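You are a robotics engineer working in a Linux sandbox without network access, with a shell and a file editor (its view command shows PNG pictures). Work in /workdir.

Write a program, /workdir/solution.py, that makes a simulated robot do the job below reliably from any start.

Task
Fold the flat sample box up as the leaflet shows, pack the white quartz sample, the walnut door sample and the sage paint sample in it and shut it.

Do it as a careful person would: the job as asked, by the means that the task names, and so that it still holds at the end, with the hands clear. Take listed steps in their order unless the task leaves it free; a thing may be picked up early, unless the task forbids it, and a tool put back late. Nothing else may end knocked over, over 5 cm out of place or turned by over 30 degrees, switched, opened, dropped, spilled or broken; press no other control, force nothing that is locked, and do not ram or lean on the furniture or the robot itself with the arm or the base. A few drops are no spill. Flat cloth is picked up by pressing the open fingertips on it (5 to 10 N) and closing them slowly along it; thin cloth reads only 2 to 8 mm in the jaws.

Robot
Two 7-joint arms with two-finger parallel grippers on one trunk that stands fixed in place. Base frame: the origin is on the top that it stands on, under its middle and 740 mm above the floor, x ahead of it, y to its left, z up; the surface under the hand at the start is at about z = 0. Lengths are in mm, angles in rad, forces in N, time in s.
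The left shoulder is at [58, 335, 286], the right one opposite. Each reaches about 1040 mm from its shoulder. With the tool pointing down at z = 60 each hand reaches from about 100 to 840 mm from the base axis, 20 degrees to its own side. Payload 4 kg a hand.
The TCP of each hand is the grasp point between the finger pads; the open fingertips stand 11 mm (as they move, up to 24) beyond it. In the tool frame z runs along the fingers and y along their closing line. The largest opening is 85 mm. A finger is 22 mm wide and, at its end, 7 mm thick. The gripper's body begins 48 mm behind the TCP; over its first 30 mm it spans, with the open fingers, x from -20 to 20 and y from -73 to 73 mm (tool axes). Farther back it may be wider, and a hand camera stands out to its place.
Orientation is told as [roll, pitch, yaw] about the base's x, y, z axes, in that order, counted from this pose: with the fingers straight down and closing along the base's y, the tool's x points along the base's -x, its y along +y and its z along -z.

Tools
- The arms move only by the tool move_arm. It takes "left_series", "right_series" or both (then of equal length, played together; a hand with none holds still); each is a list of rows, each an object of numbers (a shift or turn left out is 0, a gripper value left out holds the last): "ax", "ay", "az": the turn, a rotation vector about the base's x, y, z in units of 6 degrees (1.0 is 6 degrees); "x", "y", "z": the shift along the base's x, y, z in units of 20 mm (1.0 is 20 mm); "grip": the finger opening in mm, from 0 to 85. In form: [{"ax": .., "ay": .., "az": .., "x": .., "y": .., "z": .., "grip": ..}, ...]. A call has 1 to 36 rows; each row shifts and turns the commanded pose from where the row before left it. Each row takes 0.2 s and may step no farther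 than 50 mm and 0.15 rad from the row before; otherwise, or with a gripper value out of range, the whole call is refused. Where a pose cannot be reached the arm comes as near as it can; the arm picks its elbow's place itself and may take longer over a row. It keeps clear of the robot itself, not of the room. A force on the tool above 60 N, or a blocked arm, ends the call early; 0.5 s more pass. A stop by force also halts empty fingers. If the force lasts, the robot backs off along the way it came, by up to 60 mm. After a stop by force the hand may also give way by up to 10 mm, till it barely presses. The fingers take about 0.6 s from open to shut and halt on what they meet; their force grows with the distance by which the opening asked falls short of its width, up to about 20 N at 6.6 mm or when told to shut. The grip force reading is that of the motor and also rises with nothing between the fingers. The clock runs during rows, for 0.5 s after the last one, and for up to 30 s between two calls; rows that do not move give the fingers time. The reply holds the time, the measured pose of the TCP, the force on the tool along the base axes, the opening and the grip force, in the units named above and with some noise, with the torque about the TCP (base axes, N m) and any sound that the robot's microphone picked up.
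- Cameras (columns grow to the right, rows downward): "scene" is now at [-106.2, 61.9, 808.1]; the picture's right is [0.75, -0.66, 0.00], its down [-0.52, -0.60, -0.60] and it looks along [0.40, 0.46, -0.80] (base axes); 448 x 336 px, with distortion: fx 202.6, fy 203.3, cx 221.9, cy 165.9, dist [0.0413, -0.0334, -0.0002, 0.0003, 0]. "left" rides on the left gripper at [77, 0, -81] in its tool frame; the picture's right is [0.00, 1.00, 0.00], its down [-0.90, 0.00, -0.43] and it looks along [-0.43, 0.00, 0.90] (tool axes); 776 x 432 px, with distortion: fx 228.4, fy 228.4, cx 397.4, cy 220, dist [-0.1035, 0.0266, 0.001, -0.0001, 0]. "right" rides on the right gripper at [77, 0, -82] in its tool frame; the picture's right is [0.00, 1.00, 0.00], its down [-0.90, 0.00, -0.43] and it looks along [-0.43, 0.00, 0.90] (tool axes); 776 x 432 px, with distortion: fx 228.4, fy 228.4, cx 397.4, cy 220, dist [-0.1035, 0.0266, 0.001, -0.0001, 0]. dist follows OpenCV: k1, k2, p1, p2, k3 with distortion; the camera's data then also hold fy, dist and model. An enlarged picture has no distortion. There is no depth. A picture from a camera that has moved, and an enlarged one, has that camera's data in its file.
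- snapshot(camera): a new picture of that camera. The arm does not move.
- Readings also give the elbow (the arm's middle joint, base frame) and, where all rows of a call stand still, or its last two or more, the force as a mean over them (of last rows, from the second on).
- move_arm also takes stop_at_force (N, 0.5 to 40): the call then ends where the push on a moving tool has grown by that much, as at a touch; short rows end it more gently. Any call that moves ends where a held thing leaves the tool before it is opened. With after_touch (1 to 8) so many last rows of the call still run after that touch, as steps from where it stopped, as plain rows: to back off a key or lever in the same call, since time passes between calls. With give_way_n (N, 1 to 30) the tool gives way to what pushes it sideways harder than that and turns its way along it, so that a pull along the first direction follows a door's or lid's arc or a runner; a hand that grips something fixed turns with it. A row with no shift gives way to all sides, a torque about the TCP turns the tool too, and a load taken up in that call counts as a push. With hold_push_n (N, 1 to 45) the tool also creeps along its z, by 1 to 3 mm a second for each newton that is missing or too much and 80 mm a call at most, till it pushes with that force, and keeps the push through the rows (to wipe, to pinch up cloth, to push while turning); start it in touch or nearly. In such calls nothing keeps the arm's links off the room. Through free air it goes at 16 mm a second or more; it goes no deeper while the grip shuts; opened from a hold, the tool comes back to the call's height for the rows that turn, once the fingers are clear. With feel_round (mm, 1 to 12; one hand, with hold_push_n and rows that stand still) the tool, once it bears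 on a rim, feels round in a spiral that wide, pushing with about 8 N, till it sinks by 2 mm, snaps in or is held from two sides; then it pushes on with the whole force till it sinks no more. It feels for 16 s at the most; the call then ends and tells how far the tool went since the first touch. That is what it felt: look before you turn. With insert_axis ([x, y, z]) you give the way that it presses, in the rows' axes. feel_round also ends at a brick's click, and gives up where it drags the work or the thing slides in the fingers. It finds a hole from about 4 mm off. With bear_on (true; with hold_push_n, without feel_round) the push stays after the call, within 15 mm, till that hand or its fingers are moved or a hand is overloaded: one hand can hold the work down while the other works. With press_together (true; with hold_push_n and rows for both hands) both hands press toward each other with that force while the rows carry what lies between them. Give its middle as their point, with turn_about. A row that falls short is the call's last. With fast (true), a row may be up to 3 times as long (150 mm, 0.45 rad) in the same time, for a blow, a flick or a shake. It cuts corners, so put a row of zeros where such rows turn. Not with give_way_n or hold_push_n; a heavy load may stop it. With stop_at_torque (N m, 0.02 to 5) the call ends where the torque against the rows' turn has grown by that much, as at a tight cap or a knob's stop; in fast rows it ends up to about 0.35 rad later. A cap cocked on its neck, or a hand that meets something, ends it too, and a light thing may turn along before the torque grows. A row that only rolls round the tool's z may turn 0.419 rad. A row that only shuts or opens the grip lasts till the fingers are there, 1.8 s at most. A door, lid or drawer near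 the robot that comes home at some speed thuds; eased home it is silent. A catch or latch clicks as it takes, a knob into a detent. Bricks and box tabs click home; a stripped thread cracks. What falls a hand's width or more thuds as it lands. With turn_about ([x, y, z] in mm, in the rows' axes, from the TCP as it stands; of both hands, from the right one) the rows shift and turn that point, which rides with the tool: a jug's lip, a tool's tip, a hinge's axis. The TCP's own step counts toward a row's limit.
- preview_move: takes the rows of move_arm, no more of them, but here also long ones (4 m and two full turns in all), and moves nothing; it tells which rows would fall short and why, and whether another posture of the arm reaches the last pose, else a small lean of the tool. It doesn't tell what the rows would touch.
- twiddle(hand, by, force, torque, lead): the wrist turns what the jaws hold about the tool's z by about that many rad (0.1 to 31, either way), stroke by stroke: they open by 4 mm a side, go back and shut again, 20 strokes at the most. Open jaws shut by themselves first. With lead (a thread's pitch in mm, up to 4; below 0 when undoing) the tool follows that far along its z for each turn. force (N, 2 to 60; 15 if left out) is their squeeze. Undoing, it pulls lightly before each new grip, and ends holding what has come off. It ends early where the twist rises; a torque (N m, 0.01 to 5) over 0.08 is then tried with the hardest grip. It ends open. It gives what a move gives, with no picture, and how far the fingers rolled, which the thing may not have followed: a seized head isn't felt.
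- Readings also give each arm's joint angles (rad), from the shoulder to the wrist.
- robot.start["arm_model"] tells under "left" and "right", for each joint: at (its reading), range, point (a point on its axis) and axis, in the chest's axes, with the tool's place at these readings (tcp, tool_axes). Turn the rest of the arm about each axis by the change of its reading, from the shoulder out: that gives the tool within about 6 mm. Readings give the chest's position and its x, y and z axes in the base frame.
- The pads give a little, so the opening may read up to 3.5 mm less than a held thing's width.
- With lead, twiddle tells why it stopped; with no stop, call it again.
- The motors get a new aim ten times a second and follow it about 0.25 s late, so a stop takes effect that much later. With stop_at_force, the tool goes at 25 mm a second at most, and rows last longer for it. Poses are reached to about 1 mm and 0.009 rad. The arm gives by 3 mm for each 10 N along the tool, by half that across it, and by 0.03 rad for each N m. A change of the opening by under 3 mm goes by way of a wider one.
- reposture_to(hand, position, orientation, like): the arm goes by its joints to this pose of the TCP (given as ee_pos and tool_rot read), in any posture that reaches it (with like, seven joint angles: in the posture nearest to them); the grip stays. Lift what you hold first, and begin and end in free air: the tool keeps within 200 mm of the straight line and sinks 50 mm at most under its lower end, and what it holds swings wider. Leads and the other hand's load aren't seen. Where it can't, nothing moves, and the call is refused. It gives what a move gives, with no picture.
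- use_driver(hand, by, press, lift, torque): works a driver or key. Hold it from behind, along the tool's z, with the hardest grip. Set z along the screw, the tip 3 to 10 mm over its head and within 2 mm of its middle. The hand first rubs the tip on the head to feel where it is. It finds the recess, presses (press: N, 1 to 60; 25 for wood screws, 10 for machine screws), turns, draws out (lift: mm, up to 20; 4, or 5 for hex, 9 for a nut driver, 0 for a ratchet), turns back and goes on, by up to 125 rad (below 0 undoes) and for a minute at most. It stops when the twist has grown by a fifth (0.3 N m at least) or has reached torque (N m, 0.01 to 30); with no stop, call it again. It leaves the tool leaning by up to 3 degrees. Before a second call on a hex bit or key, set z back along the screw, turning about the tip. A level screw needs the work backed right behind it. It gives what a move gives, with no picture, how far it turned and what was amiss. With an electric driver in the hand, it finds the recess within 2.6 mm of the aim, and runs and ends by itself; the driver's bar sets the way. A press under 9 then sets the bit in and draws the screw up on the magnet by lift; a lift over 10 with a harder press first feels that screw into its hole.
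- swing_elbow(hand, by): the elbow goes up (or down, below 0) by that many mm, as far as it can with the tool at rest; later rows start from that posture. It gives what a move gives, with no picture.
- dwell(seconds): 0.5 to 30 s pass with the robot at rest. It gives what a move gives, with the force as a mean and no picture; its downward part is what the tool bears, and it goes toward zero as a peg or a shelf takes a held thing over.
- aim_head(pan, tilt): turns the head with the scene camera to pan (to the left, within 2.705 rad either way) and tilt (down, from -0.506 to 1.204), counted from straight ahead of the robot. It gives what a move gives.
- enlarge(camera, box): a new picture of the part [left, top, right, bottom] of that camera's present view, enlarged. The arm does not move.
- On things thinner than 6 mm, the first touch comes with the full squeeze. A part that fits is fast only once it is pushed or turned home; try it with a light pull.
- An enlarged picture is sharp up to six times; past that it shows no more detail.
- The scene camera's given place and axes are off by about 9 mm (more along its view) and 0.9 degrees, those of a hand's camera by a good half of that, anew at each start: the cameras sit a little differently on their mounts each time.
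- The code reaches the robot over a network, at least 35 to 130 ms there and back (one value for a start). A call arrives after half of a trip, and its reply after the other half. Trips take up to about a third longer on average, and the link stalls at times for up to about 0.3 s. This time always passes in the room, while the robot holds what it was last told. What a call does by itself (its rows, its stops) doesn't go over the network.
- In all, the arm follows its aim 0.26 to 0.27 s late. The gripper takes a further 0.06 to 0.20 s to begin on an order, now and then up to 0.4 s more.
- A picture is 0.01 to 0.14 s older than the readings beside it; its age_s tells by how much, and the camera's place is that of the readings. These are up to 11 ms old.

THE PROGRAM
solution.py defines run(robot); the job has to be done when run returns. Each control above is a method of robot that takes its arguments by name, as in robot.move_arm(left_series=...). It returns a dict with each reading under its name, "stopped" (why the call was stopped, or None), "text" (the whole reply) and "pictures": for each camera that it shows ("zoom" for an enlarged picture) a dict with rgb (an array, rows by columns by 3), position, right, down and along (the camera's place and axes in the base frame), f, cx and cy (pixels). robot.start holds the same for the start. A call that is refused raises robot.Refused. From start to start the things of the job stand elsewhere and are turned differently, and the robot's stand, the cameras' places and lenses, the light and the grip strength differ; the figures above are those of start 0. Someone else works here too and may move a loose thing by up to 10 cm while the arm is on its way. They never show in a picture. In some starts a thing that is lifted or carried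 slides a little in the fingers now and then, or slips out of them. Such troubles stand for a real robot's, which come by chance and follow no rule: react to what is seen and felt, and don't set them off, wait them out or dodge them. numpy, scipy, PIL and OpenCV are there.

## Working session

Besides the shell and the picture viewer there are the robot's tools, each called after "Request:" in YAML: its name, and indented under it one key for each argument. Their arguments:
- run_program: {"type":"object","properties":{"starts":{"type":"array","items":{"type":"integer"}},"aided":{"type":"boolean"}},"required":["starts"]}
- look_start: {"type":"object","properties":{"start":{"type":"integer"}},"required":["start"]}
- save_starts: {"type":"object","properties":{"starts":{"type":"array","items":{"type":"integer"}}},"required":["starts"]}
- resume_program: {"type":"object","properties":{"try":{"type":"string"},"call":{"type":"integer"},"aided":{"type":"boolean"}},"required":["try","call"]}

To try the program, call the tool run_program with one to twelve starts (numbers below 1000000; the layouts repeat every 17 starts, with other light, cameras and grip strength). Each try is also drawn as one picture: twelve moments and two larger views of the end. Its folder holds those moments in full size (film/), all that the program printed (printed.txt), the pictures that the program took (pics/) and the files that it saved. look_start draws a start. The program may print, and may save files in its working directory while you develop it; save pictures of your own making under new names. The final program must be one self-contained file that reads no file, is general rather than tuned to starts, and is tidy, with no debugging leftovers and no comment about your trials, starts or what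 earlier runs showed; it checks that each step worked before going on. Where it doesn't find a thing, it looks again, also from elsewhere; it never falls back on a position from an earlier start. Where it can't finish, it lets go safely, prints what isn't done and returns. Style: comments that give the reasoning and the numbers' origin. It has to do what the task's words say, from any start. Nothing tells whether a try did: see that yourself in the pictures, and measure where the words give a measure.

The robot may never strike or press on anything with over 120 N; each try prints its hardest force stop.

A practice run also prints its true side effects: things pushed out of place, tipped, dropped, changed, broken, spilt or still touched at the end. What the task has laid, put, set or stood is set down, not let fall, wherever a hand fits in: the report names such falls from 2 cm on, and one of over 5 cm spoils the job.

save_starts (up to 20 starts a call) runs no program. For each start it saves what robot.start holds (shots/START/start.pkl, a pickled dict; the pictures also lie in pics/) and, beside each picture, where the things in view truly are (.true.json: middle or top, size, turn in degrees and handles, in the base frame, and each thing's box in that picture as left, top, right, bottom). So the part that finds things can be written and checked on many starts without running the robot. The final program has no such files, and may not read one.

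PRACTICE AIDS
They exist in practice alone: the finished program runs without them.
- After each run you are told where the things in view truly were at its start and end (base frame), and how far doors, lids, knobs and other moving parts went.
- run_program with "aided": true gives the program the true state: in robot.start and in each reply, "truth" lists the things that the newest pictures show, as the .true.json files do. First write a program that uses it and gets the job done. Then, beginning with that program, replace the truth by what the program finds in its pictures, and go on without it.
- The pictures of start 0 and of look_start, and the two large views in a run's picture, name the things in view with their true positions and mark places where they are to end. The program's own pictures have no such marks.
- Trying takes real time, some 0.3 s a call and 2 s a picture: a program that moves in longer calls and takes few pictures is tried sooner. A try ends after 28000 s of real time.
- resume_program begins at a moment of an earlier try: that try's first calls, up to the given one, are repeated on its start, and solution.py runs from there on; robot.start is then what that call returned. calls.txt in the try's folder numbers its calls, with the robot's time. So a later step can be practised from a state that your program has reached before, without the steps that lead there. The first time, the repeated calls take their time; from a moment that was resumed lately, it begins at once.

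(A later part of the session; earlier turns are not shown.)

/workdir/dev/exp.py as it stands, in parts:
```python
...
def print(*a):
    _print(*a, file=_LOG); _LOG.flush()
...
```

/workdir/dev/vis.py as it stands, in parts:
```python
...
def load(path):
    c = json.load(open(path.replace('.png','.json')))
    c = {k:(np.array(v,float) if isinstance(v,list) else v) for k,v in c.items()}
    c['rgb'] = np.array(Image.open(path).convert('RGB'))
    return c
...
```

```bash
cd /workdir && cat dev/aided.py dev/truthroom.py dev/run1.py dev/build.sh dev/log.sh dev/mont.py dev/vis.py dev/t_plan.py
```

```text
# ---- dev only
import time
np.set_printoptions(suppress=True, precision=1, linewidth=200)
LOG = open('log.txt', 'w')
def log(*a):
    print(*a, file=LOG); LOG.flush()
SHORT = lambda n: ''.join(w[0] for w in n.split()) if ' ' in n else n
TRUTH = {}
def take_truth(r):
    for t in r.get('truth') or []: TRUTH[t['name'].replace('flat sample box ', '')] = t
def true_place():
    b = TRUTH['flat sample box']; return np.array([*b['centre'][:2], b['yaw']-90.])
def true_angles():
    return {n: t['now'] for n, t in TRUTH.items() if 'now' in t}
def note(self, tag, hand, picture=False):
    h = self.hands
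    if picture and PICS: take_truth(h.robot.snapshot(camera=OTHER[hand]))
    take_truth(h.reply); R, t = placed(self.seen.place); P, rot = h.pose(hand)
    extra = [l[:110] for l in h.reply['text'].split('\n') if 'joints allow' not in l and not any(l.startswith(k) for k in ('time_s','left_','right_','chest','head','hardest','stops')) and 'as much as was asked' not in l]
    b = TRUTH.get('flat sample box')
    log(f"{h.reply['time_s']:5.0f} {tag} {hand[0]} tip={R.T@(P+tip_reach(h.width(hand))*rot[:,2]-t)} e={R.T@(P-h.aim[hand][0])} F={R.T@h.force(hand)} w={h.width(hand):.0f} oF={R.T@h.force(OTHER[hand])} {extra or ''}",
        f"box{true_place()} t{b['tilt']} " + ' '.join(f'{SHORT(n)}={a:.0f}' for n, a in sorted(true_angles().items()) if abs(a) > 1) if b else '')
Job.note = note
PICS = True
class TrueEyes:
    def __init__(s, hands):
        s.hands = hands; take_truth(hands.robot.start)
        if 'sample box leaflet' not in TRUTH: take_truth(hands.robot.snapshot(camera='scene'))
        s.room, s.wall_n, s.wall_d = truth_room(TRUTH); s.update()
    def update(s):
        take_truth(s.hands.reply); s.place = true_place(); s.angles = true_angles()
        s.samples = {n: np.array([*t['centre'][:2], t['yaw']]) for n, t in TRUTH.items() if n.endswith(' sample')}
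    def look(s, hand):
        r = s.hands.robot.snapshot(camera=hand); take_truth(r); s.hands.reply = r if hand+'_ee_pos' in r else s.hands.reply; s.update()
    def sample_solids(s):
        return Solids(solid((x, y, 10), (50, 24, 10), turn(UP, a)) for x, y, a in s.samples.values())
def truth_room(T):
    lf = T['sample box leaflet']; yaw = lf['yaw']
    # table yaw: 45 or 0
    A = abs(wrap(yaw-45,180)) < 22
    n = np.array([.7071,-.7071,0]) if A else EX
    c = np.array([*lf['centre'][:2],0.]); Ry = turn(UP,yaw)
    if Ry[:,1]@n < 0: Ry = turn(UP,yaw+180)
    d = 395 if A else 575
    ax = np.column_stack([n,np.cross(UP,n),UP])
    items=[solid(n*(d+500),(500,3000,3000),ax)]
    tilt=np.degrees(np.arctan2(96,265))
    for s in (-1,1):
        items.append(solid(c+Ry@[0,s*48,132],(210,0,141),Ry@turn(EX,s*tilt),3))
    return ROBOT_BODY+Solids(items), n, d
Eyes = TrueEyes
def run(robot):
    job = Job(robot)
    for name in TRAY_STEPS:
        log('==', name)
        try:
            if name.endswith('ear'): job.fold_ear(name)
            elif name == 'roll': job.roll_front()
            else: job.fold_flat_panel(name)
        except Trouble as t:
            log('TROUBLE', t); job.note('trouble', 'left'); job.note('trouble', 'right'); break
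        job.seen.update()
    job.let_go(); robot.snapshot(camera='left'); robot.snapshot(camera='right')
#!/bin/bash
# usage: build.sh [extra dev files...]
cd /workdir; cat dev/src/*.py "$@" > solution.py; python3 -m py_compile solution.py
#!/bin/bash
d=$(ls -d /workdir/runs/*/ | tail -1); f=$(find $d -name log.txt | head -1); cut -c1-${1:-220} $f; cat $d/printed.txt | tail -20
import sys, glob
from PIL import Image, ImageDraw
# usage: mont.py run pattern cols scale [first last]
run = sys.argv[1]
if run == 'last': run = sorted(glob.glob('/workdir/runs/*/'))[-1]
else: run = glob.glob(f'/workdir/runs/{run}_*/')[0]
pats = sys.argv[2].split(',')
fs = sorted(set(f for p in pats for f in glob.glob(run+f'pics/*{p}*.png') if '/000_' not in f))
cols = int(sys.argv[3]); sc = float(sys.argv[4])
if len(sys.argv) > 5: fs = fs[int(sys.argv[5]):int(sys.argv[6])]
ims = [Image.open(f).convert('RGB') for f in fs]
ims = [i.resize((int(i.width*sc), int(i.height*sc)), Image.LANCZOS) for i in ims]
w = max(i.width for i in ims); h = max(i.height for i in ims)
W = Image.new('RGB', (w*cols, h*((len(ims)+cols-1)//cols)))
for n, (i, f) in enumerate(zip(ims, fs)):
    ImageDraw.Draw(i).text((3,3), f.split('/')[-1][:-4], fill=(255,255,0))
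    W.paste(i, (w*(n%cols), h*(n//cols)))
W.save('/workdir/tmp/m.png'); print(len(fs), W.size)
import json, numpy as np, cv2
from PIL import Image
def load(path):
    c = json.load(open(path.replace('.png','.json')))
    c = {k:(np.array(v,float) if isinstance(v,list) else v) for k,v in c.items()}
    c['rgb'] = np.array(Image.open(path).convert('RGB'))
    return c
def project(c, P):
    d = np.asarray(P,float) - c['position']
    z = d@c['along']; z = np.where(z>1,z,np.nan)
    x = d@c['right']/z; y = d@c['down']/z
    if 'dist' in c:
        k1,k2,p1,p2,k3 = c['dist']; r2 = x*x+y*y
        g = 1+k1*r2+k2*r2**2+k3*r2**3
        x,y = x*g+2*p1*x*y+p2*(r2+2*x*x), y*g+p1*(r2+2*y*y)+2*p2*x*y
    return np.stack([c['cx']+c['f']*x, c['cy']+c.get('fy',c['f'])*y],-1)
def topview(c, o, yaw, ur, vr, z=3, s=2.0):
    u = np.array([np.cos(yaw),np.sin(yaw),0]); v=np.array([-u[1],u[0],0])
    U,V = np.meshgrid(np.arange(ur[0],ur[1],1/s), np.arange(vr[1],vr[0],-1/s))
    P = np.array([o[0],o[1],z])+U[...,None]*u+V[...,None]*v
    m = np.nan_to_num(project(c,P),nan=-10).astype(np.float32)
    return cv2.remap(c['rgb'],m[...,0],m[...,1],cv2.INTER_CUBIC)
def grid(im,ur,vr,s,step=20):
    im=im.copy()
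    for a in range(int(np.ceil(ur[0]/step))*step,ur[1],step):
        x=int((a-ur[0])*s); im[::4,x]=(0,0,255); cv2.putText(im,str(a),(x+1,10),0,0.33,(255,255,0))
    for a in range(int(np.ceil(vr[0]/step))*step+step,vr[1],step):
        y=int((vr[1]-a)*s); im[y,::4]=(0,0,255); cv2.putText(im,str(a),(1,y-1),0,0.33,(255,255,0))
    return im
import pickle, glob, time, json, sys
exec(''.join(open(f).read() for f in sorted(glob.glob('/workdir/dev/src/[1-4]*.py')))+open('/workdir/dev/truthroom.py').read())
np.set_printoptions(suppress=True, precision=1, linewidth=200)
t=time.time(); angles={}; steps=[]
for n in TRAY_STEPS+LID_STEPS:
    s=make_step(n,angles); angles={**angles,**s.after}; steps.append(s); print(n,len(s.work.cost),len(s.hold.cost))
print(time.time()-t)
for k in [0,1,2,3,4,5,6,7,8,9,10,11,12,14,15,16]:
    st=pickle.load(open(f'shots/{k}/start.pkl','rb'))
    T={}
    for c in ('scene','left','right'):
        for x in json.load(open(f'shots/{k}/pics/000_{c}.true.json'))['things']: T[x['name']]=x
    arms={h:Arm(st,h) for h in HANDS}; room,_,_=truth_room(T)
    b=T['flat sample box']; place=np.array([*b['centre'][:2],b['yaw']-90]); t=time.time()
    out=[]
    for s in steps:
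        p=s.pairs(arms,place,room)
        out.append(f"{p[0][1][0]}{p[0][0]:3.0f}" if p else ' -- ')
    print(f'{k:2d}',place,' '.join(out), round(time.time()-t,1))
```

View /workdir/tmp/leaf.png

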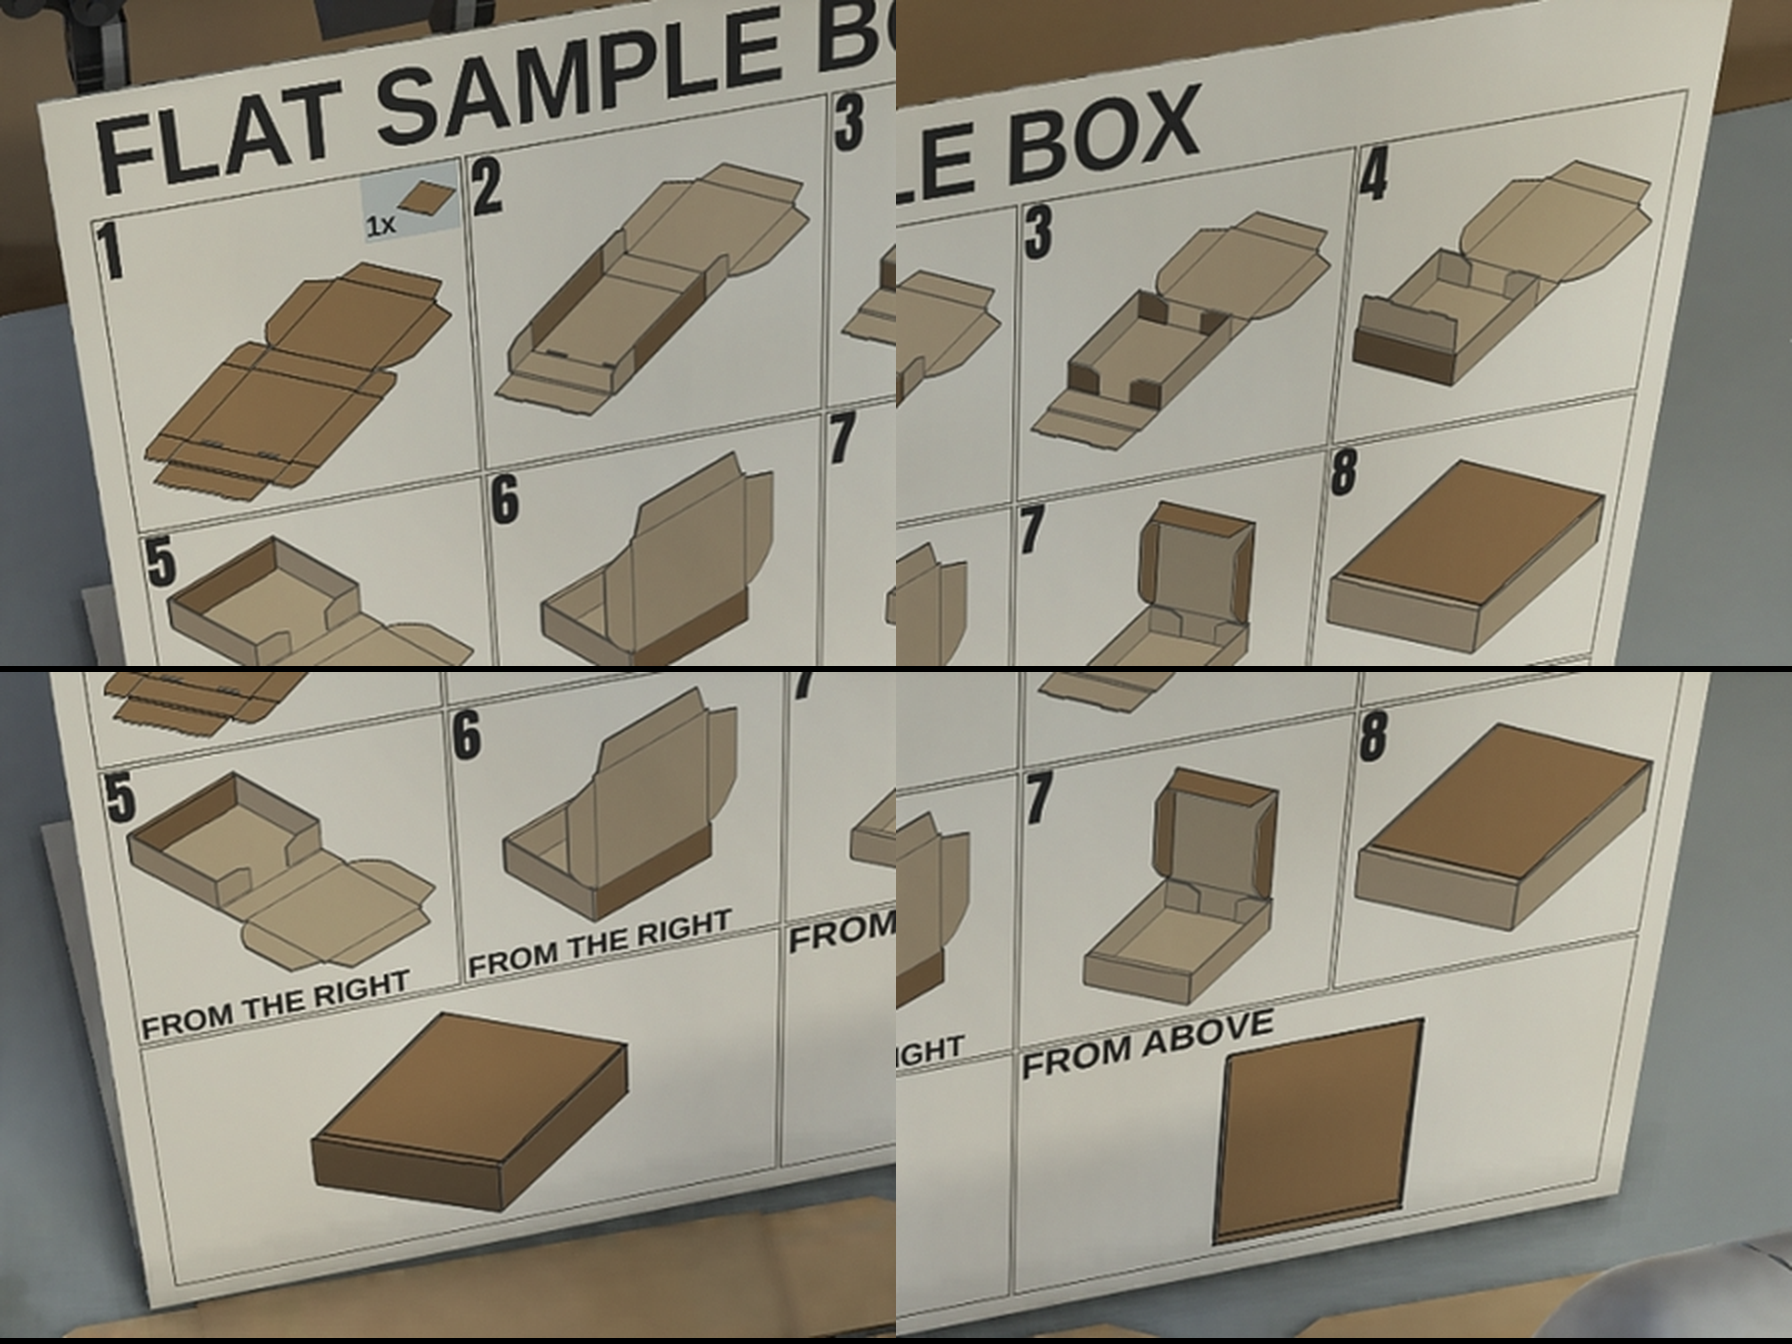

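View /workdir/tmp/maps.png

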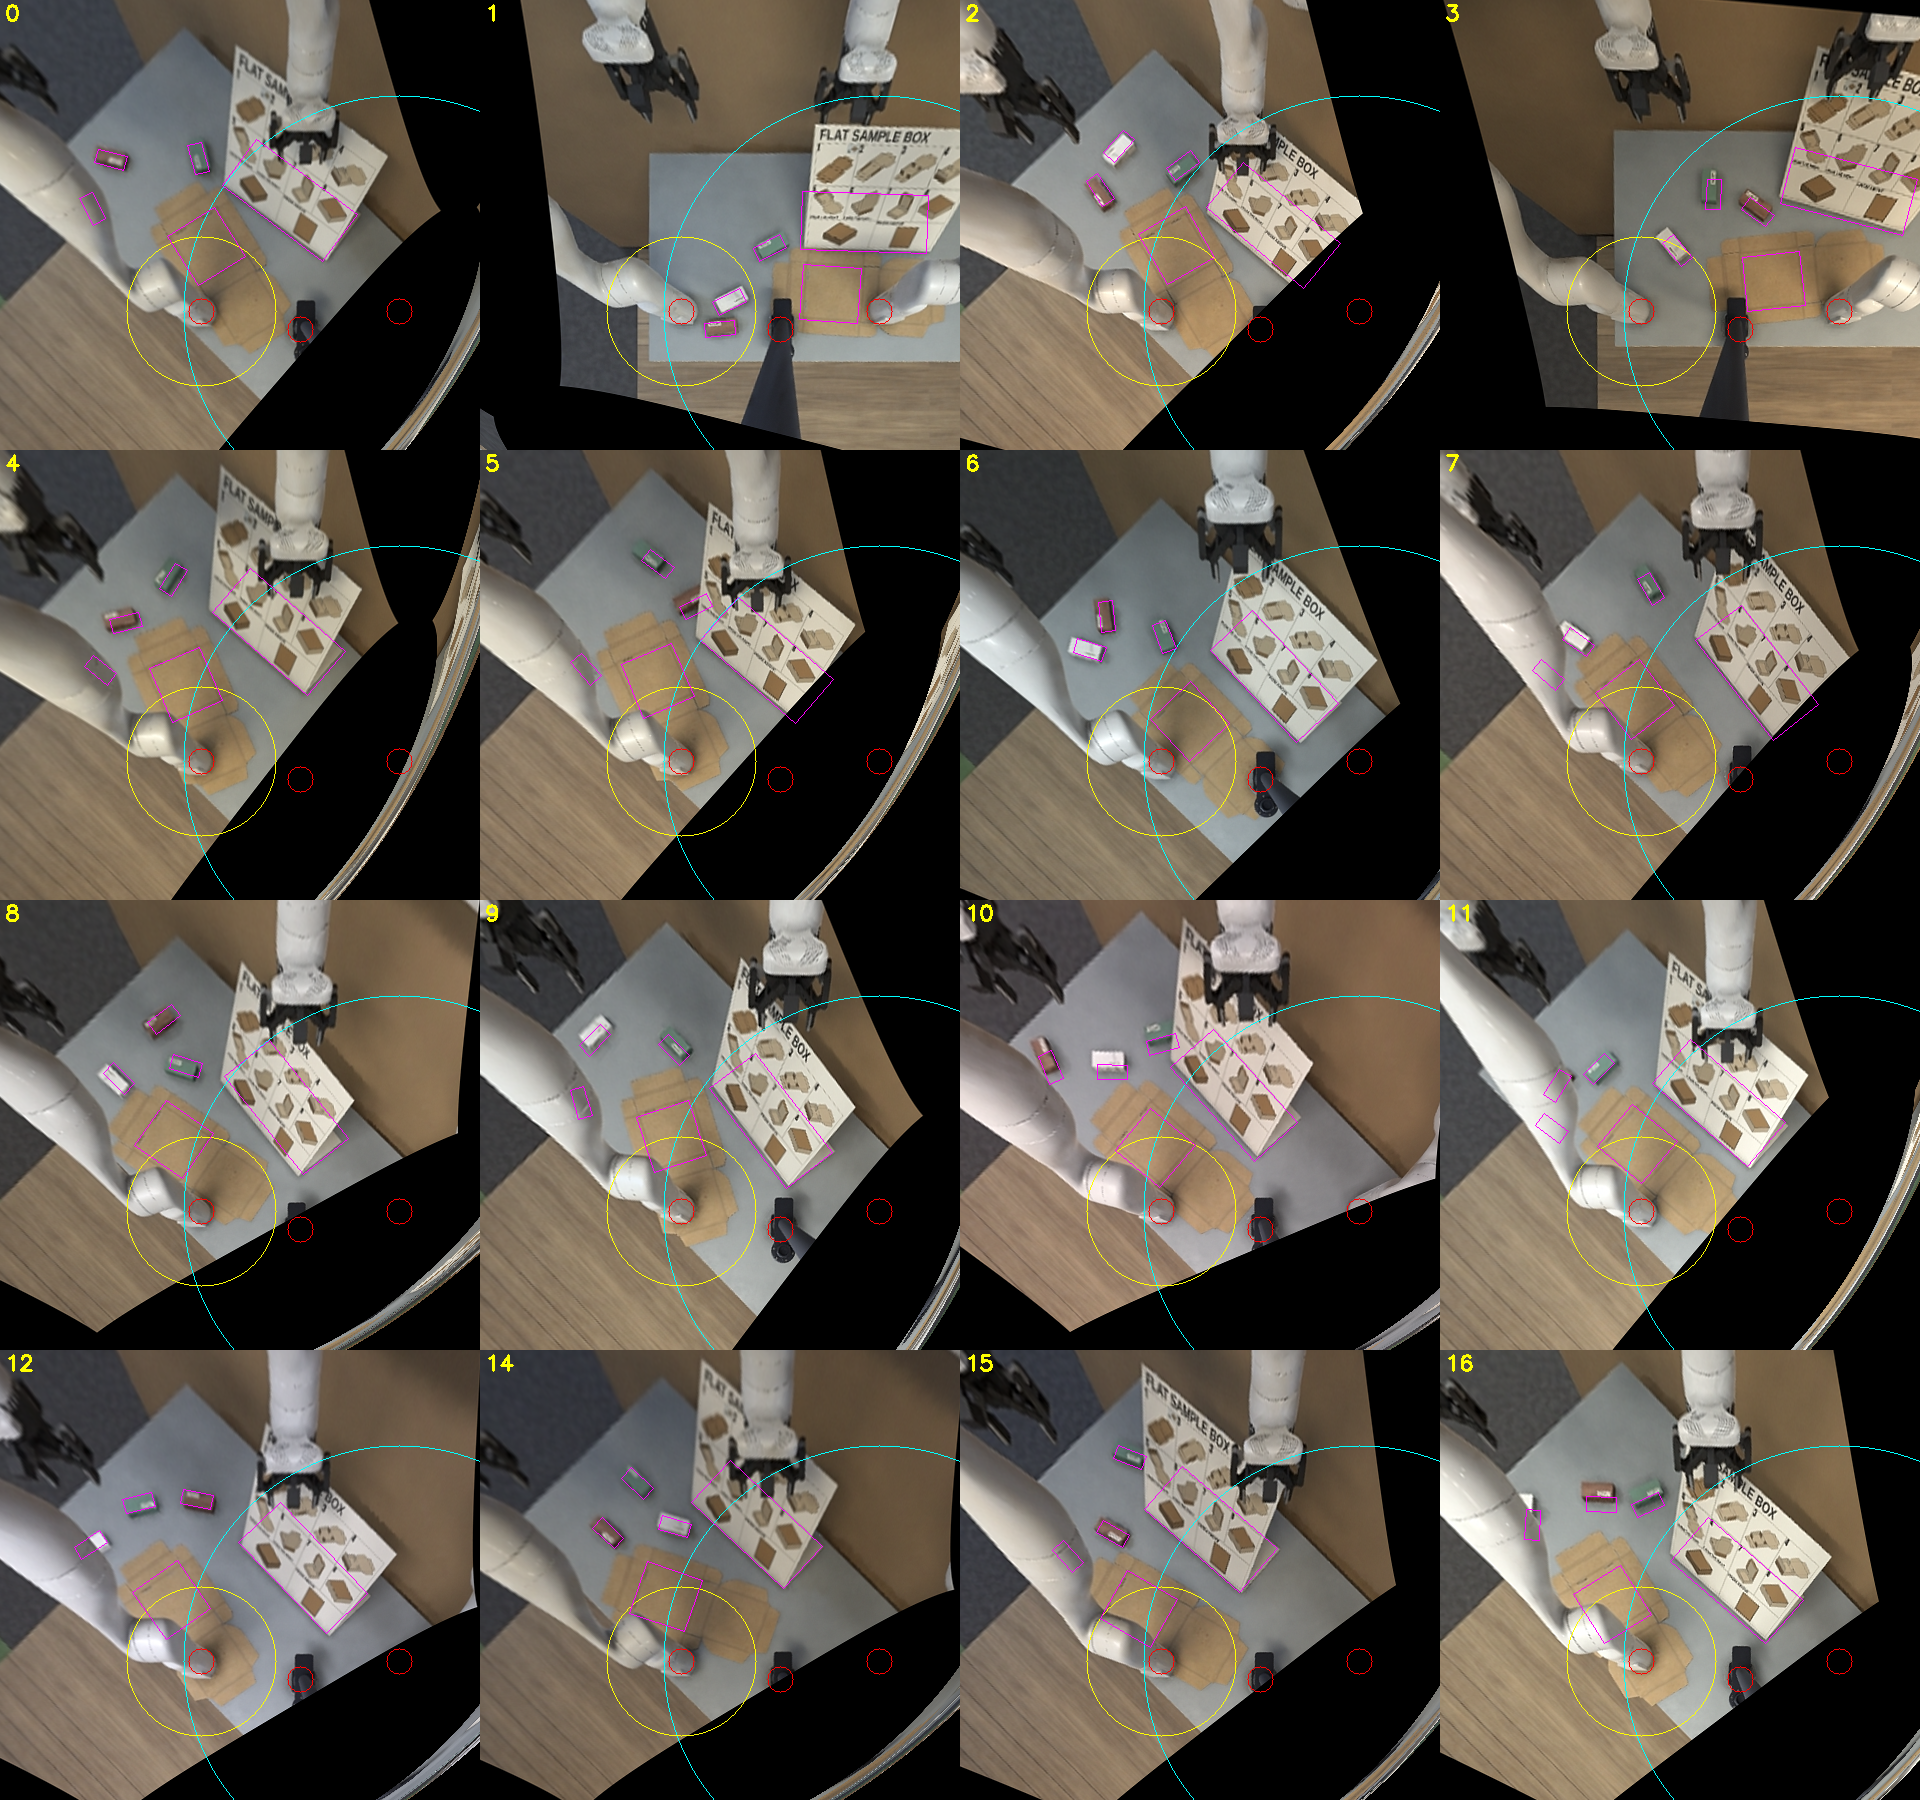

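```bash
cd /workdir && ls runs runs/018*/ runs/018*/pics | head -80; cat runs/018*/log.txt | cut -c1-260; python3 -c "
import json
d=json.load(open('shots/9/pics/000_scene.true.json'))
for t in d['things']: print(t)
" | cut -c1-330
```

```text
runs:
002_start3
003_start1
004_start11
005_start16
006_start5
007_start5
008_start3
009_start3
010_start3
011_start3
012_start3
013_start3
014_start3
015_start3
016_start3
017_start3
018_start9
019_start4
019_start9

runs/018_start9/:
calls.txt
film
film.png
log.txt
pics
printed.txt
solution.py

runs/018_start9/pics:
000_left.json
000_left.png
000_right.json
000_right.png
000_scene.json
000_scene.png
003_left.json
003_left.png
010_right.json
010_right.png
029_right.json
029_right.png
036_left.json
036_left.png
059_left.json
059_left.png
068_left.json
068_left.png
076_right.json
076_right.png
088_right.json
088_right.png
094_left.json
094_left.png
101_left.json
101_left.png
109_left.json
109_left.png
132_left.json
132_left.png
134_right.json
134_right.png
136_right.json
136_right.png
138_right.json
138_right.png
140_right.json
140_right.png
142_right.json
142_right.png
144_right.json
144_right.png
148_left.json
148_left.png
149_right.json
149_right.png
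== left side
   21 edge r tip=[ -49.6 -153.8   -0.1] e=[0. 0. 0.] F=[-0.5 -0.7 -1.2] w=0 oF=[-6.  -1.1 41.8] ["right joints allow a turn about the tool's z of: [4.538, -2.967]"] box[312. 362.  18.] t0 
   23 push r tip=[ -49.8 -153.5    0.2] e=[ -0.  -10.1   0.9] F=[ -4.5 -16.5   7. ] w=0 oF=[-6.2  0.6 40.5] ["right joints allow a turn about the tool's z of: [4.363, -2.793]"] box[312. 362.  18.] t0 
   26 arc r tip=[ -50.2 -126.8   36.6] e=[-0.6 -1.  -0.2] F=[-0.3  0.3  0.3] w=0 oF=[-5.6  4.2 39.4] ["right joints allow a turn about the tool's z of: [4.363, -2.793]"] box[311. 364.  17.] t0 
   28 released r tip=[ -50.4 -172.4   40.9] e=[-0.8 -0.9  0.1] F=[0.2 0.6 0.3] w=0 oF=[-4.7  3.1 38.3] ["right joints allow a turn about the tool's z of: [4.538, -2.967]"] box[311. 364.  17.] t0 
   35 deepest r tip=[-50.6 -74.   22.2] e=[-0.6 -0.4 -0.6] F=[ 0.3 -0.2  0.2] w=0 oF=[-4.4  2.8 38.4] ["right joints allow a turn about the tool's z of: [4.189, -2.793]"] box[311. 364.  17.] t0 ls=3
   36 done r tip=[ -50.2 -105.   108.4] e=[-0.3 -1.4  0.5] F=[ 0.4 -0.3 -0.5] w=0 oF=[-4.7  3.9 39.6] ["right joints allow a turn about the tool's z of: [4.189, -2.793]"] box[311. 364.  17.] t0 ls=3
== right side
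   59 edge l tip=[ 49.3 166.4   0.3] e=[0. 0. 0.] F=[-0.4  1.1 -0.3] w=0 oF=[ -6.9 -10.3  38.5] ["left joints allow a turn about the tool's z of: [5.585, -3.142]"] box[313. 369.  17.] t0 ls=3
   61 push l tip=[ 49.2 155.8  -0.1] e=[-0.1  0.4  0.3] F=[-0.3  0.5  1.8] w=0 oF=[-7.  -9.7 39.6] ["left joints allow a turn about the tool's z of: [5.585, -3.142]"] box[313. 370.  17.] t0 ls=3
   63 push l tip=[ 50.  153.7  -0. ] e=[0.6 4.4 0.4] F=[-2.   8.9  2.2] w=0 oF=[ -6.7 -10.1  38.8] ["left joints allow a turn about the tool's z of: [5.585, -2.967]"] box[313. 370.  17.] t0 ls=3
   65 push l tip=[ 53.5 151.4   0.2] e=[3.9 8.3 0.6] F=[ 2.3 15.9  1.3] w=0 oF=[ -5.7 -10.2  38.6] ["left joints allow a turn about the tool's z of: [5.585, -2.967]"] box[315. 369.  16.] t0 ls=3
   69 arc l tip=[ 54.5 131.1  41.2] e=[4.9 7.1 3.7] F=[ 2.3 13.4  9.8] w=0 oF=[-6.1 -9.5 38.4] ["left joints allow a turn about the tool's z of: [5.585, -2.967]"] box[316. 368.  15.] t0 ls=3 rs=53
   70 released l tip=[ 49.9 169.1  40.1] e=[ 0.5  0.8 -1.4] F=[-0.1 -1.   0.6] w=0 oF=[-5.5 -9.7 38.3] ["left joints allow a turn about the tool's z of: [5.411, -2.967]"] box[316. 368.  15.] t0 ls=3 rs=23
   77 deepest l tip=[51.5 75.9 26. ] e=[1.5 2.5 3.1] F=[-2.3  5.3  8. ] w=0 oF=[ -4.5 -10.   38.3] ["left joints allow a turn about the tool's z of: [5.934, -2.793]"] box[316. 369.  15.] t0 ls=3 rbe=-3 rfe=-3 rs=136
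   79 done l tip=[ 50.6 103.7 107.6] e=[ 0.5  0.2 -0.4] F=[0.5 0.7 0.2] w=0 oF=[-4.3 -8.6 38.5] ["left joints allow a turn about the tool's z of: [5.934, -2.793]"] box[316. 369.  15.] t0 ls=3 rs=69
== left front ear
   95 deepest l tip=[  60.7 -115.9   25.2] e=[-0.3 -0.4  0.2] F=[ 0.1  0.2 -0.3] w=0 oF=[-2.6 -7.8 38.7] ["left joints allow a turn about the tool's z of: [2.269, -4.014]"] box[316. 370.  15.] t0 ls=3 rs=69
   97 done l tip=[ 112.7 -114.8   78.4] e=[0.2 0.  0.4] F=[ 0.1 -0.   0. ] w=0 oF=[-2.2 -7.  38.1] ["left joints allow a turn about the tool's z of: [2.094, -4.538]"] box[316. 370.  15.] t0 ls=3 rs=69
== left back ear
  127 deepest r tip=[ -60.9 -115.6   23.8] e=[ 0.  -0.2 -1.1] F=[-0.3 -0.7 -0.5] w=0 oF=[-5.9  0.2 39.6] ["right joints allow a turn about the tool's z of: [1.745, -5.411]"] box[316. 367.  15.] t0 ls=3 rs=68
  129 done r tip=[-112.  -114.6   78. ] e=[0.4 0.1 0.1] F=[-0.2 -0.8  0.9] w=0 oF=[-5.9 -0.8 39. ] ["right joints allow a turn about the tool's z of: [1.745, -5.411]"] box[316. 367.  15.] t0 ls=2 rs=68
== right front ear
  163 deepest l tip=[64.3 74.6 25.8] e=[ 0.5 -0.2  0.8] F=[ 0.9 -1.2 -0.5] w=0 oF=[-5.6 -9.9 38.3] ["left joints allow a turn about the tool's z of: [3.316, -5.061]"] box[318. 373.  15.] t0 ls=2 rfe=156 rs=62
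  165 done l tip=[110.8  67.1  78.2] e=[-0.1  0.5  0.2] F=[ 0.3 -0.4  1. ] w=0 oF=[-6.5 -9.7 39.4] ["left joints allow a turn about the tool's z of: [3.316, -4.887]"] box[318. 373.  15.] t0 ls=2 rfe=80 rs=62
== right back ear
  176 deepest l tip=[-63.9  78.2  29.2] e=[ 0.3  0.1 -0.6] F=[-0.8 -0.1  0.9] w=0 oF=[-4.9 -7.6 38.9] ["left joints allow a turn about the tool's z of: [5.061, -3.84]"] box[318. 374.  15.] t0 ls=2 rbe=158 rfe=79 rs=60
  178 done l tip=[-116.4   71.3   78.4] e=[0.7 0.1 0.4] F=[ 0.6 -0.2 -0.3] w=0 oF=[-4.7 -7.8 37.8] ["left joints allow a turn about the tool's z of: [5.236, -4.014]"] box[318. 374.  15.] t0 ls=2 rbe=80 rfe=79 rs=53
== front wall
  188 edge l tip=[214.6   0.5  -0. ] e=[0. 0. 0.] F=[ 1.2 -0.7  0.7] w=0 oF=[-5.  -5.7 37.1] ["left joints allow a turn about the tool's z of: [4.014, -3.491]"] box[318. 374.  15.] t0 ls=2 rbe=80 rfe=79 rs=53
  191 push l tip=[214.1   0.7   2.7] e=[10.   0.2  3.4] F=[15.5  0.1 -0.6] w=0 oF=[-5.6 -6.5 37.8] ["left joints allow a turn about the tool's z of: [4.014, -3.491]"] box[318. 374.  15.] t0 ls=2 rbe=80 rfe=79 rs=53
  193 push l tip=[213.5   1.2   2.4] e=[11.4  0.7  3.1] F=[15.7  1.5  1. ] w=0 oF=[-6.1 -5.4 38.7] ["left joints allow a turn about the tool's z of: [4.014, -3.491]"] box[317. 375.  15.] t0 ls=2 rbe=80 rfe=79 rs=53
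  195 push l tip=[213.3   1.9   3.3] e=[12.9  1.3  4. ] F=[17.   0.8  1. ] w=0 oF=[-5.3 -6.6 38.1] ["left joints allow a turn about the tool's z of: [4.014, -3.665]"] box[317. 375.  15.] t0 iw=1 ls=2 rbe=80 rfe=79 rs=53 wt=1
  198 arc l tip=[189.2   1.3  43.2] e=[6.4 0.8 4.5] F=[8.6 1.9 7.1] w=0 oF=[-5.6 -7.1 37.8] ["left joints allow a turn about the tool's z of: [4.189, -3.84]"] box[317. 375.  15.] t0 iw=44 ls=2 rbe=80 rfe=79 rs=53 wt=17
  199 released l tip=[231.4  -0.2  41.5] e=[-0.8 -0.6 -1.2] F=[ 0.1  0.4 -0.7] w=0 oF=[-6.2 -7.4 39. ] ["left joints allow a turn about the tool's z of: [4.014, -3.665]"] box[317. 375.  15.] t0 iw=18 ls=2 rbe=80 rfe=79 rs=53 wt=4
  207 deepest l tip=[70.6 -0.5 60.7] e=[-0.7 -0.4  2.7] F=[-0.6  0.7  6.8] w=0 oF=[-5.5 -4.8 38.3] ["left joints allow a turn about the tool's z of: [4.363, -4.014]"] box[317. 375.  15.] t0 fw=106 iw=51 ls=2 rbe=80 rfe=136 rs=61 wt=13
  209 done l tip=[101.7  -0.5 108.4] e=[ 0.4 -0.4  0.4] F=[ 0.1 -0.3  0.3] w=0 oF=[-5.5 -6.5 39.5] ["left joints allow a turn about the tool's z of: [4.363, -3.84]"] box[317. 375.  15.] t0 fw=51 iw=32 ls=2 rbe=80 rfe=80 rs=61 wt=6
== roll
  220 roll 0 l tip=[179.9   1.3  72.6] e=[ 0.2  1.4 -0.7] F=[ 1.4  0.2 -0.7] w=56 oF=[-6.7 -6.3 38. ] ["left joints allow a turn about the tool's z of: [1.92, -2.793]"] box[317. 375.  15.] t0 fw=51 iw=31 ls=2 rbe=80 rfe=79 rs=61 wt=6
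  221 roll 1 l tip=[175.2   0.7  54.6] e=[-0.4  0.7 -0.8] F=[-1.4 -0.2 -0.8] w=56 oF=[-5.  -5.6 38.5] ["left joints allow a turn about the tool's z of: [2.094, -2.618]"] box[317. 375.  15.] t0 fw=51 iw=31 ls=2 rbe=80 rfe=79 rs=61 wt=6
  224 roll 2 l tip=[122.6   1.4  61.2] e=[ 1.   1.5 -0.2] F=[ 0.3 -0.3  0.3] w=56 oF=[-5.6 -5.6 39.6] ["left joints allow a turn about the tool's z of: [2.269, -3.142]"] box[317. 376.  15.] t0 fw=77 iw=33 ls=2 rbe=80 rfe=83 rs=61 wt=7
  226 roll 3 l tip=[85.7  1.  55.7] e=[0.8 1.  1.5] F=[-0.4  0.9  1.8] w=54 oF=[-4.7 -4.5 39. ] ["left joints allow a turn about the tool's z of: [2.443, -3.316]"] box[317. 376.  15.] t0 fw=98 iw=41 ls=2 rbe=80 rfe=113 rs=63 wt=10
  228 roll 4 l tip=[79.4  1.  49.3] e=[1.1 0.9 6. ] F=[ 1.2 -0.7 13.2] w=52 oF=[-4.6 -6.1 38.1] ["left joints allow a turn about the tool's z of: [2.618, -4.363]"] box[317. 376.  15.] t0 fw=102 iw=52 ls=2 rbe=80 rfe=128 rs=68 wt=14
  230 roll 5 l tip=[78.5  1.2 50.8] e=[-0.7  0.7 18.4] F=[-4.6  0.9 45.3] w=48 oF=[-4.5 -5.  37.5] ["left joints allow a turn about the tool's z of: [2.618, -5.411]"] box[317. 376.  15.] t0 fw=102 iw=54 ls=2 rbe=80 rfe=135 rs=71 wt=20
TROUBLE the left hand was stopped: stopped in row 3 (left hand): the force on the tool passed its limit at 65 N (the readings are from after the stop); the commanded pose is now the measured one
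  232 trouble l tip=[73.7  1.3 54.9] e=[0. 0. 0.] F=[-0.2  0.7  6.6] w=32 oF=[-0.6 -1.7  3.3] ["left joints allow a turn about the tool's z of: [2.618, -5.236]", 'stopped in row 3 (left hand): the force on the tool passed its limit at 65 N (the readings are fr
  232 trouble r tip=[-49.1 -45.4   3. ] e=[1.5 3.6 0.7] F=[-0.6 -1.7  3.3] w=0 oF=[-0.2  0.7  6.6] ["left joints allow a turn about the tool's z of: [2.618, -5.236]", 'stopped in row 3 (left hand): the force on the tool passed its limit at 65 N (the readings a
{'name': 'flat sample box', 'centre': [312.0, 362.0, 2.0], 'size': [183.0, 193.0, 3.0], 'yaw': 108.0, 'tilt': 0, 'foot_top_z': [0.0, 3.0], 'box': [234, 145, 286, 194]}
{'name': 'white quartz sample', 'centre': [632.0, 616.0, 10.0], 'size': [100.0, 48.0, 20.0], 'yaw': -45.0, 'tilt': 0, 'foot_top_z': [0.0, 20.0], 'box': [262, 102, 281, 112]}
{'name': 'flat sample box inside', 'top': [310.0, 361.0, 3.0], 'size': [156.0, 156.0], 'yaw': 108.0}
{'name': 'walnut door sample', 'centre': [423.0, 663.0, 10.0], 'size': [100.0, 48.0, 20.0], 'yaw': 16.0, 'tilt': 0, 'foot_top_z': [0.0, 20.0]}
{'name': 'sage paint sample', 'centre': [600.0, 354.0, 10.0], 'size': [100.0, 48.0, 20.0], 'yaw': -135.0, 'tilt': 0, 'foot_top_z': [0.0, 20.0], 'box': [298, 130, 310, 149]}
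{'name': 'sample box leaflet', 'centre': [364.0, 30.0, 133.0], 'size': [420.0, 193.0, 265.0], 'yaw': -142.0, 'tilt': 0, 'foot_top_z': [0.0, 265.0], 'box': [296, 139, 399, 287]}
{'name': 'flat sample box right front ear', 'centre': [392.0, 511.0, 2.0], 'handles': [[415.0, 514.0, 2.0]], 'moves': 'turns', 'axis': [0.31, -0.95, 0.0], 'pivot': [364.0, 502.0, 2.0], 'now': -0.0, 'shut_open': [90.0, 0.0], 'box': [243, 135, 257, 145]}
{'name': 'flat sample box wall top', 'centre': [456.0, 408.0, 2.0], 'moves': 'turns', 'axis': [0.31, -0.95, 0.0], 'pivot': [452.0, 407.0, 2.0], 'now': -0.0, 'shut_open': [90.0, 0.0], 'box': [258, 138, 291, 156]}
{'name': 'flat sample box front wall', 'centre': [428.0, 399.0, 2.0], 'moves': 'turns', 'axis': [0.31, -0.95, 0.0], 'pivot': [404.0, 391.0, 2.0], 'now': -0.0, 'shut_open': [90.0, 0.0], 'box': [252, 139, 291, 164]}
{'name': 'flat sample box inner wall', 'centre': [483.0, 417.0, 2.0], 'handles': [[499.0, 423.0, 2.0]], 'moves': 'turns', 'axis': [0.31, -0.95, 0.0], 'pivot': [459.0, 409.0, 2.0], 'now': 0.0, 'shut_open': [90.0, 0.0], 'box': [259, 133, 295, 155]}
{'name': 'flat sample box right side', 'centre': [276.0, 473.0, 2.0], 'moves': 'turns', 'axis': [0.95, 0.31, 0.0], 'pivot': [284.0, 448.0, 2.0], 'now': 0.0, 'shut_open': [90.0, 0.0], 'box': [229, 142, 251, 167]}
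{'name': 'flat sample box left front ear', 'centre': [465.0, 288.0, 2.0], 'handles': [[483.0, 305.0, 2.0]], 'moves': 'turns', 'axis': [0.31, -0.95, 0.0], 'pivot': [437.0, 279.0, 2.0], 'now': -0.0, 'shut_open': [90.0, 0.0], 'box': [287, 156, 299, 169]}
{'name': 'flat sample box left side', 'centre': [348.0, 250.0, 2.0], 'moves': 'turns', 'axis': [-0.95, -0.31, 0.0], 'pivot': [340.0, 275.0, 2.0], 'now': 0.0, 'shut_open': [90.0, 0.0], 'box': [266, 164, 296, 201]}
{'name': 'flat sample box left back ear', 'centre': [233.0, 213.0, 2.0], 'handles': [[209.0, 215.0, 2.0]], 'moves': 'turns', 'axis': [-0.31, 0.95, 0.0], 'pivot': [260.0, 221.0, 2.0], 'now': 0.0, 'shut_open': [90.0, 0.0], 'box': [260, 195, 276, 210]}
{'name': 'flat sample box right back ear', 'centre': [160.0, 435.0, 2.0], 'handles': [[140.0, 424.0, 2.0]], 'moves': 'turns', 'axis': [-0.31, 0.95, 0.0], 'pivot': [187.0, 445.0, 2.0], 'now': 0.0, 'shut_open': [90.0, 0.0]}
{'name': 'flat sample box back wall', 'centre': [196.0, 324.0, 2.0], 'moves': 'turns', 'axis': [-0.31, 0.95, 0.0], 'pivot': [220.0, 332.0, 2.0], 'now': -0.0, 'shut_open': [90.0, 0.0], 'box': [232, 176, 266, 204]}
```

```bash
cd /workdir && cat dev/run2.py; cut -c1-200 runs/019_start9/log.txt | sed 's/\[".*"\]//' | head -30; cat runs/018_start9/calls.txt | head -20 | cut -c1-200
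```

```text
Eyes = TrueEyes
PICS = False
FLOOR_SPOTS = [(0,45)]
def run(robot):
    job = Job(robot); hands = job.hands
    name='left side'
    step = make_step(name, {})
    step.work = Ways(lambda *c: EdgeStroke(name,*c).poses([(72,78),(72,0),(0,36),(-30,20),(-30,88)]), [(abs(l)*.1,(0,l,f)) for l in LEANS for f in (-1,1)])
    hand, choice = job.take_places(step); log(choice)
    edge = EdgeStroke(name,*choice); out = placed(job.seen.place)[0]@edge.out; H = OTHER[hand]
    for _ in range(2):
        f = hands.force(H)*[1,1,0]; d = (f + 9*out)*0.6
        hands.move(H, [hands.aim[H][0]+d]*6, hold_push_n=44, bear_on=True, insert_axis=[0,0,-1])
        job.note('prop', hand)
    def ang():
        take_truth(hands.reply); return TRUTH[name]['now']
    job.stroke(hand, edge.poses([(68, HOVER), (68, 12)]), step=30.0)
    hands.shift(hand, -18 * UP, step=3.0, stop_at_force=3.0); job.note('table',hand)
    z0 = hands.pose(hand)[0][2]
    hands.shift(hand, -0.7 * UP - 36 * out, step=3.0, stop_at_force=5.0); job.note('edge',hand)
    p0 = hands.pose(hand)[0]; p0[2]=z0-0.7
    for pre, rise, step in ((7,7,7),(10,7,7),(14,7,7),(14,7,1.5),(14,11,11),(14,15,15)):
        hands.move(hand, [p0+6*out+3*UP, p0+3*out], step=8); hands.move(hand, [p0-pre*out]*3, step=5)
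        job.note(f'pre{pre}', hand); za = hands.pose(hand)[0][2]
        hands.shift(hand, rise*UP - rise**2/100*out, step=step)
        s=''
        for k in range(4):
            a=ang(); s+=f" | {hands.reply['time_s']:.1f} z={hands.pose(hand)[0][2]-z0:.1f} edge={50*np.sin(np.radians(a))+1.5-1.5*np.cos(np.radians(a)):.1f} F={hands.force(hand)@out:.1f},{hands.force(hand)[2]:.1f}"
            hands.wait(hand)
        log(s)
        hands.move(hand, p0+8*out+rise*UP, step=15); log('   rest',ang())
    job.let_go()
(0, 34, -1)
   28 prop r tip=[   0.2 -174.    82.6] e=[0.4 0.2 0.1] F=[-0.9 -0.9  0.5] w=0 oF=[-1.   9.7 45. ]  box[312. 361.  18.] t0 
   30 prop r tip=[   0.2 -174.1   82.6] e=[0.3 0.1 0.1] F=[ 0.5 -0.2 -0.6] w=0 oF=[-1.5  9.  45.1]  box[312. 361.  18.] t0 
   33 table r tip=[  -0.5 -171.1    2.4] e=[0. 0. 0.] F=[ 0.9 -0.5  0.3] w=0 oF=[-1.   9.1 46. ]  box[312. 361.  18.] t0 
   36 edge r tip=[   0.4 -154.1    2.4] e=[0. 0. 0.] F=[-0.2 -0.8 -0.3] w=0 oF=[-1.2  8.6 44.4]  box[312. 361.  18.] t0 
   38 pre7 r tip=[   0.3 -153.9    2.3] e=[-0.  -6.7  0.7] F=[-3.1 -9.   6.1] w=0 oF=[-1.3  8.8 44.7]  box[312. 361.  18.] t0 
 | 39.3 z=2.5 edge=2.4 F=7.0,0.1 | 40.3 z=2.7 edge=2.5 F=7.0,-2.4 | 41.4 z=2.7 edge=2.5 F=6.6,-1.3 | 42.4 z=2.7 edge=2.5 F=6.8,-0.6
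   rest 1.3
   47 pre10 r tip=[   0.2 -154.     2.4] e=[-0.1 -9.7  0.8] F=[ -6.2 -14.3   8.8] w=0 oF=[-1.9  7.8 44.4]  box[312. 361.  18.] t0 ls=1
 | 48.3 z=1.3 edge=2.3 F=11.3,-1.1 | 49.4 z=1.3 edge=2.3 F=10.9,-0.4 | 50.4 z=1.3 edge=2.3 F=10.8,-1.0 | 51.5 z=1.3 edge=2.3 F=10.7,-0.7
   rest 1.1
   56 pre14 r tip=[  -0.2 -154.     2.3] e=[ -0.5 -13.4   0.7] F=[ -8.1 -18.6  11.1] w=0 oF=[-0.8  8.  44.1]  box[312. 361.  18.] t0 
 | 57.5 z=1.5 edge=2.2 F=14.6,0.3 | 58.6 z=1.5 edge=2.2 F=14.4,-0.5 | 59.6 z=1.5 edge=2.2 F=15.1,-0.3 | 60.7 z=1.5 edge=2.2 F=16.4,0.1
   rest 1.1
   66 pre14 r tip=[   1.  -153.8    2.3] e=[  0.7 -13.3   0.7] F=[ -7.1 -17.    9.8] w=0 oF=[-0.6  8.1 45.2]  box[312. 361.  18.] t0 
 | 67.6 z=0.6 edge=1.3 F=13.9,0.1 | 68.6 z=0.8 edge=1.4 F=15.0,0.0 | 69.7 z=0.8 edge=1.4 F=14.1,0.0 | 70.7 z=0.8 edge=1.4 F=14.0,-0.6
   rest 1.1
   76 pre14 r tip=[   0.4 -154.     2.5] e=[  0.1 -13.5   0.9] F=[ -6.3 -17.6   9.3] w=0 oF=[-0.5  7.9 44.7]  box[312. 362.  18.] t0 
 | 76.8 z=4.4 edge=4.9 F=15.0,-0.4 | 77.9 z=4.5 edge=5.0 F=14.2,-1.3 | 78.9 z=4.5 edge=5.0 F=13.6,-0.8 | 80.0 z=4.5 edge=5.0 F=13.9,-0.7
   rest 0.3
   85 pre14 r tip=[   0.2 -153.8    2.2] e=[ -0.1 -13.2   0.6] F=[ -7.4 -18.5  11.4] w=0 oF=[ 1.1  7.5 42.3]  box[312. 362.  18.] t0 
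 | 86.3 z=6.7 edge=6.5 F=16.8,-0.6 | 87.3 z=6.7 edge=6.6 F=16.6,-0.8 | 88.4 z=6.7 edge=6.6 F=17.4,-0.7 | 89.4 z=6.8 edge=6.7 F=17.2,-0.5
   rest 0.0
1 5.0 s move_arm
2 5.2 s snapshot
3 6.8 s move_arm
4 7.8 s move_arm
5 10.1 s move_arm
6 13.4 s move_arm
7 15.0 s reposture_to
8 15.1 s snapshot
9 16.6 s move_arm
10 18.5 s move_arm
11 20.9 s move_arm
12 22.2 s move_arm
13 23.2 s move_arm
14 26.1 s move_arm
15 27.6 s move_arm
16 29.0 s move_arm
17 34.6 s move_arm
18 36.5 s move_arm
19 37.8 s move_arm
20 41.6 s move_arm
```

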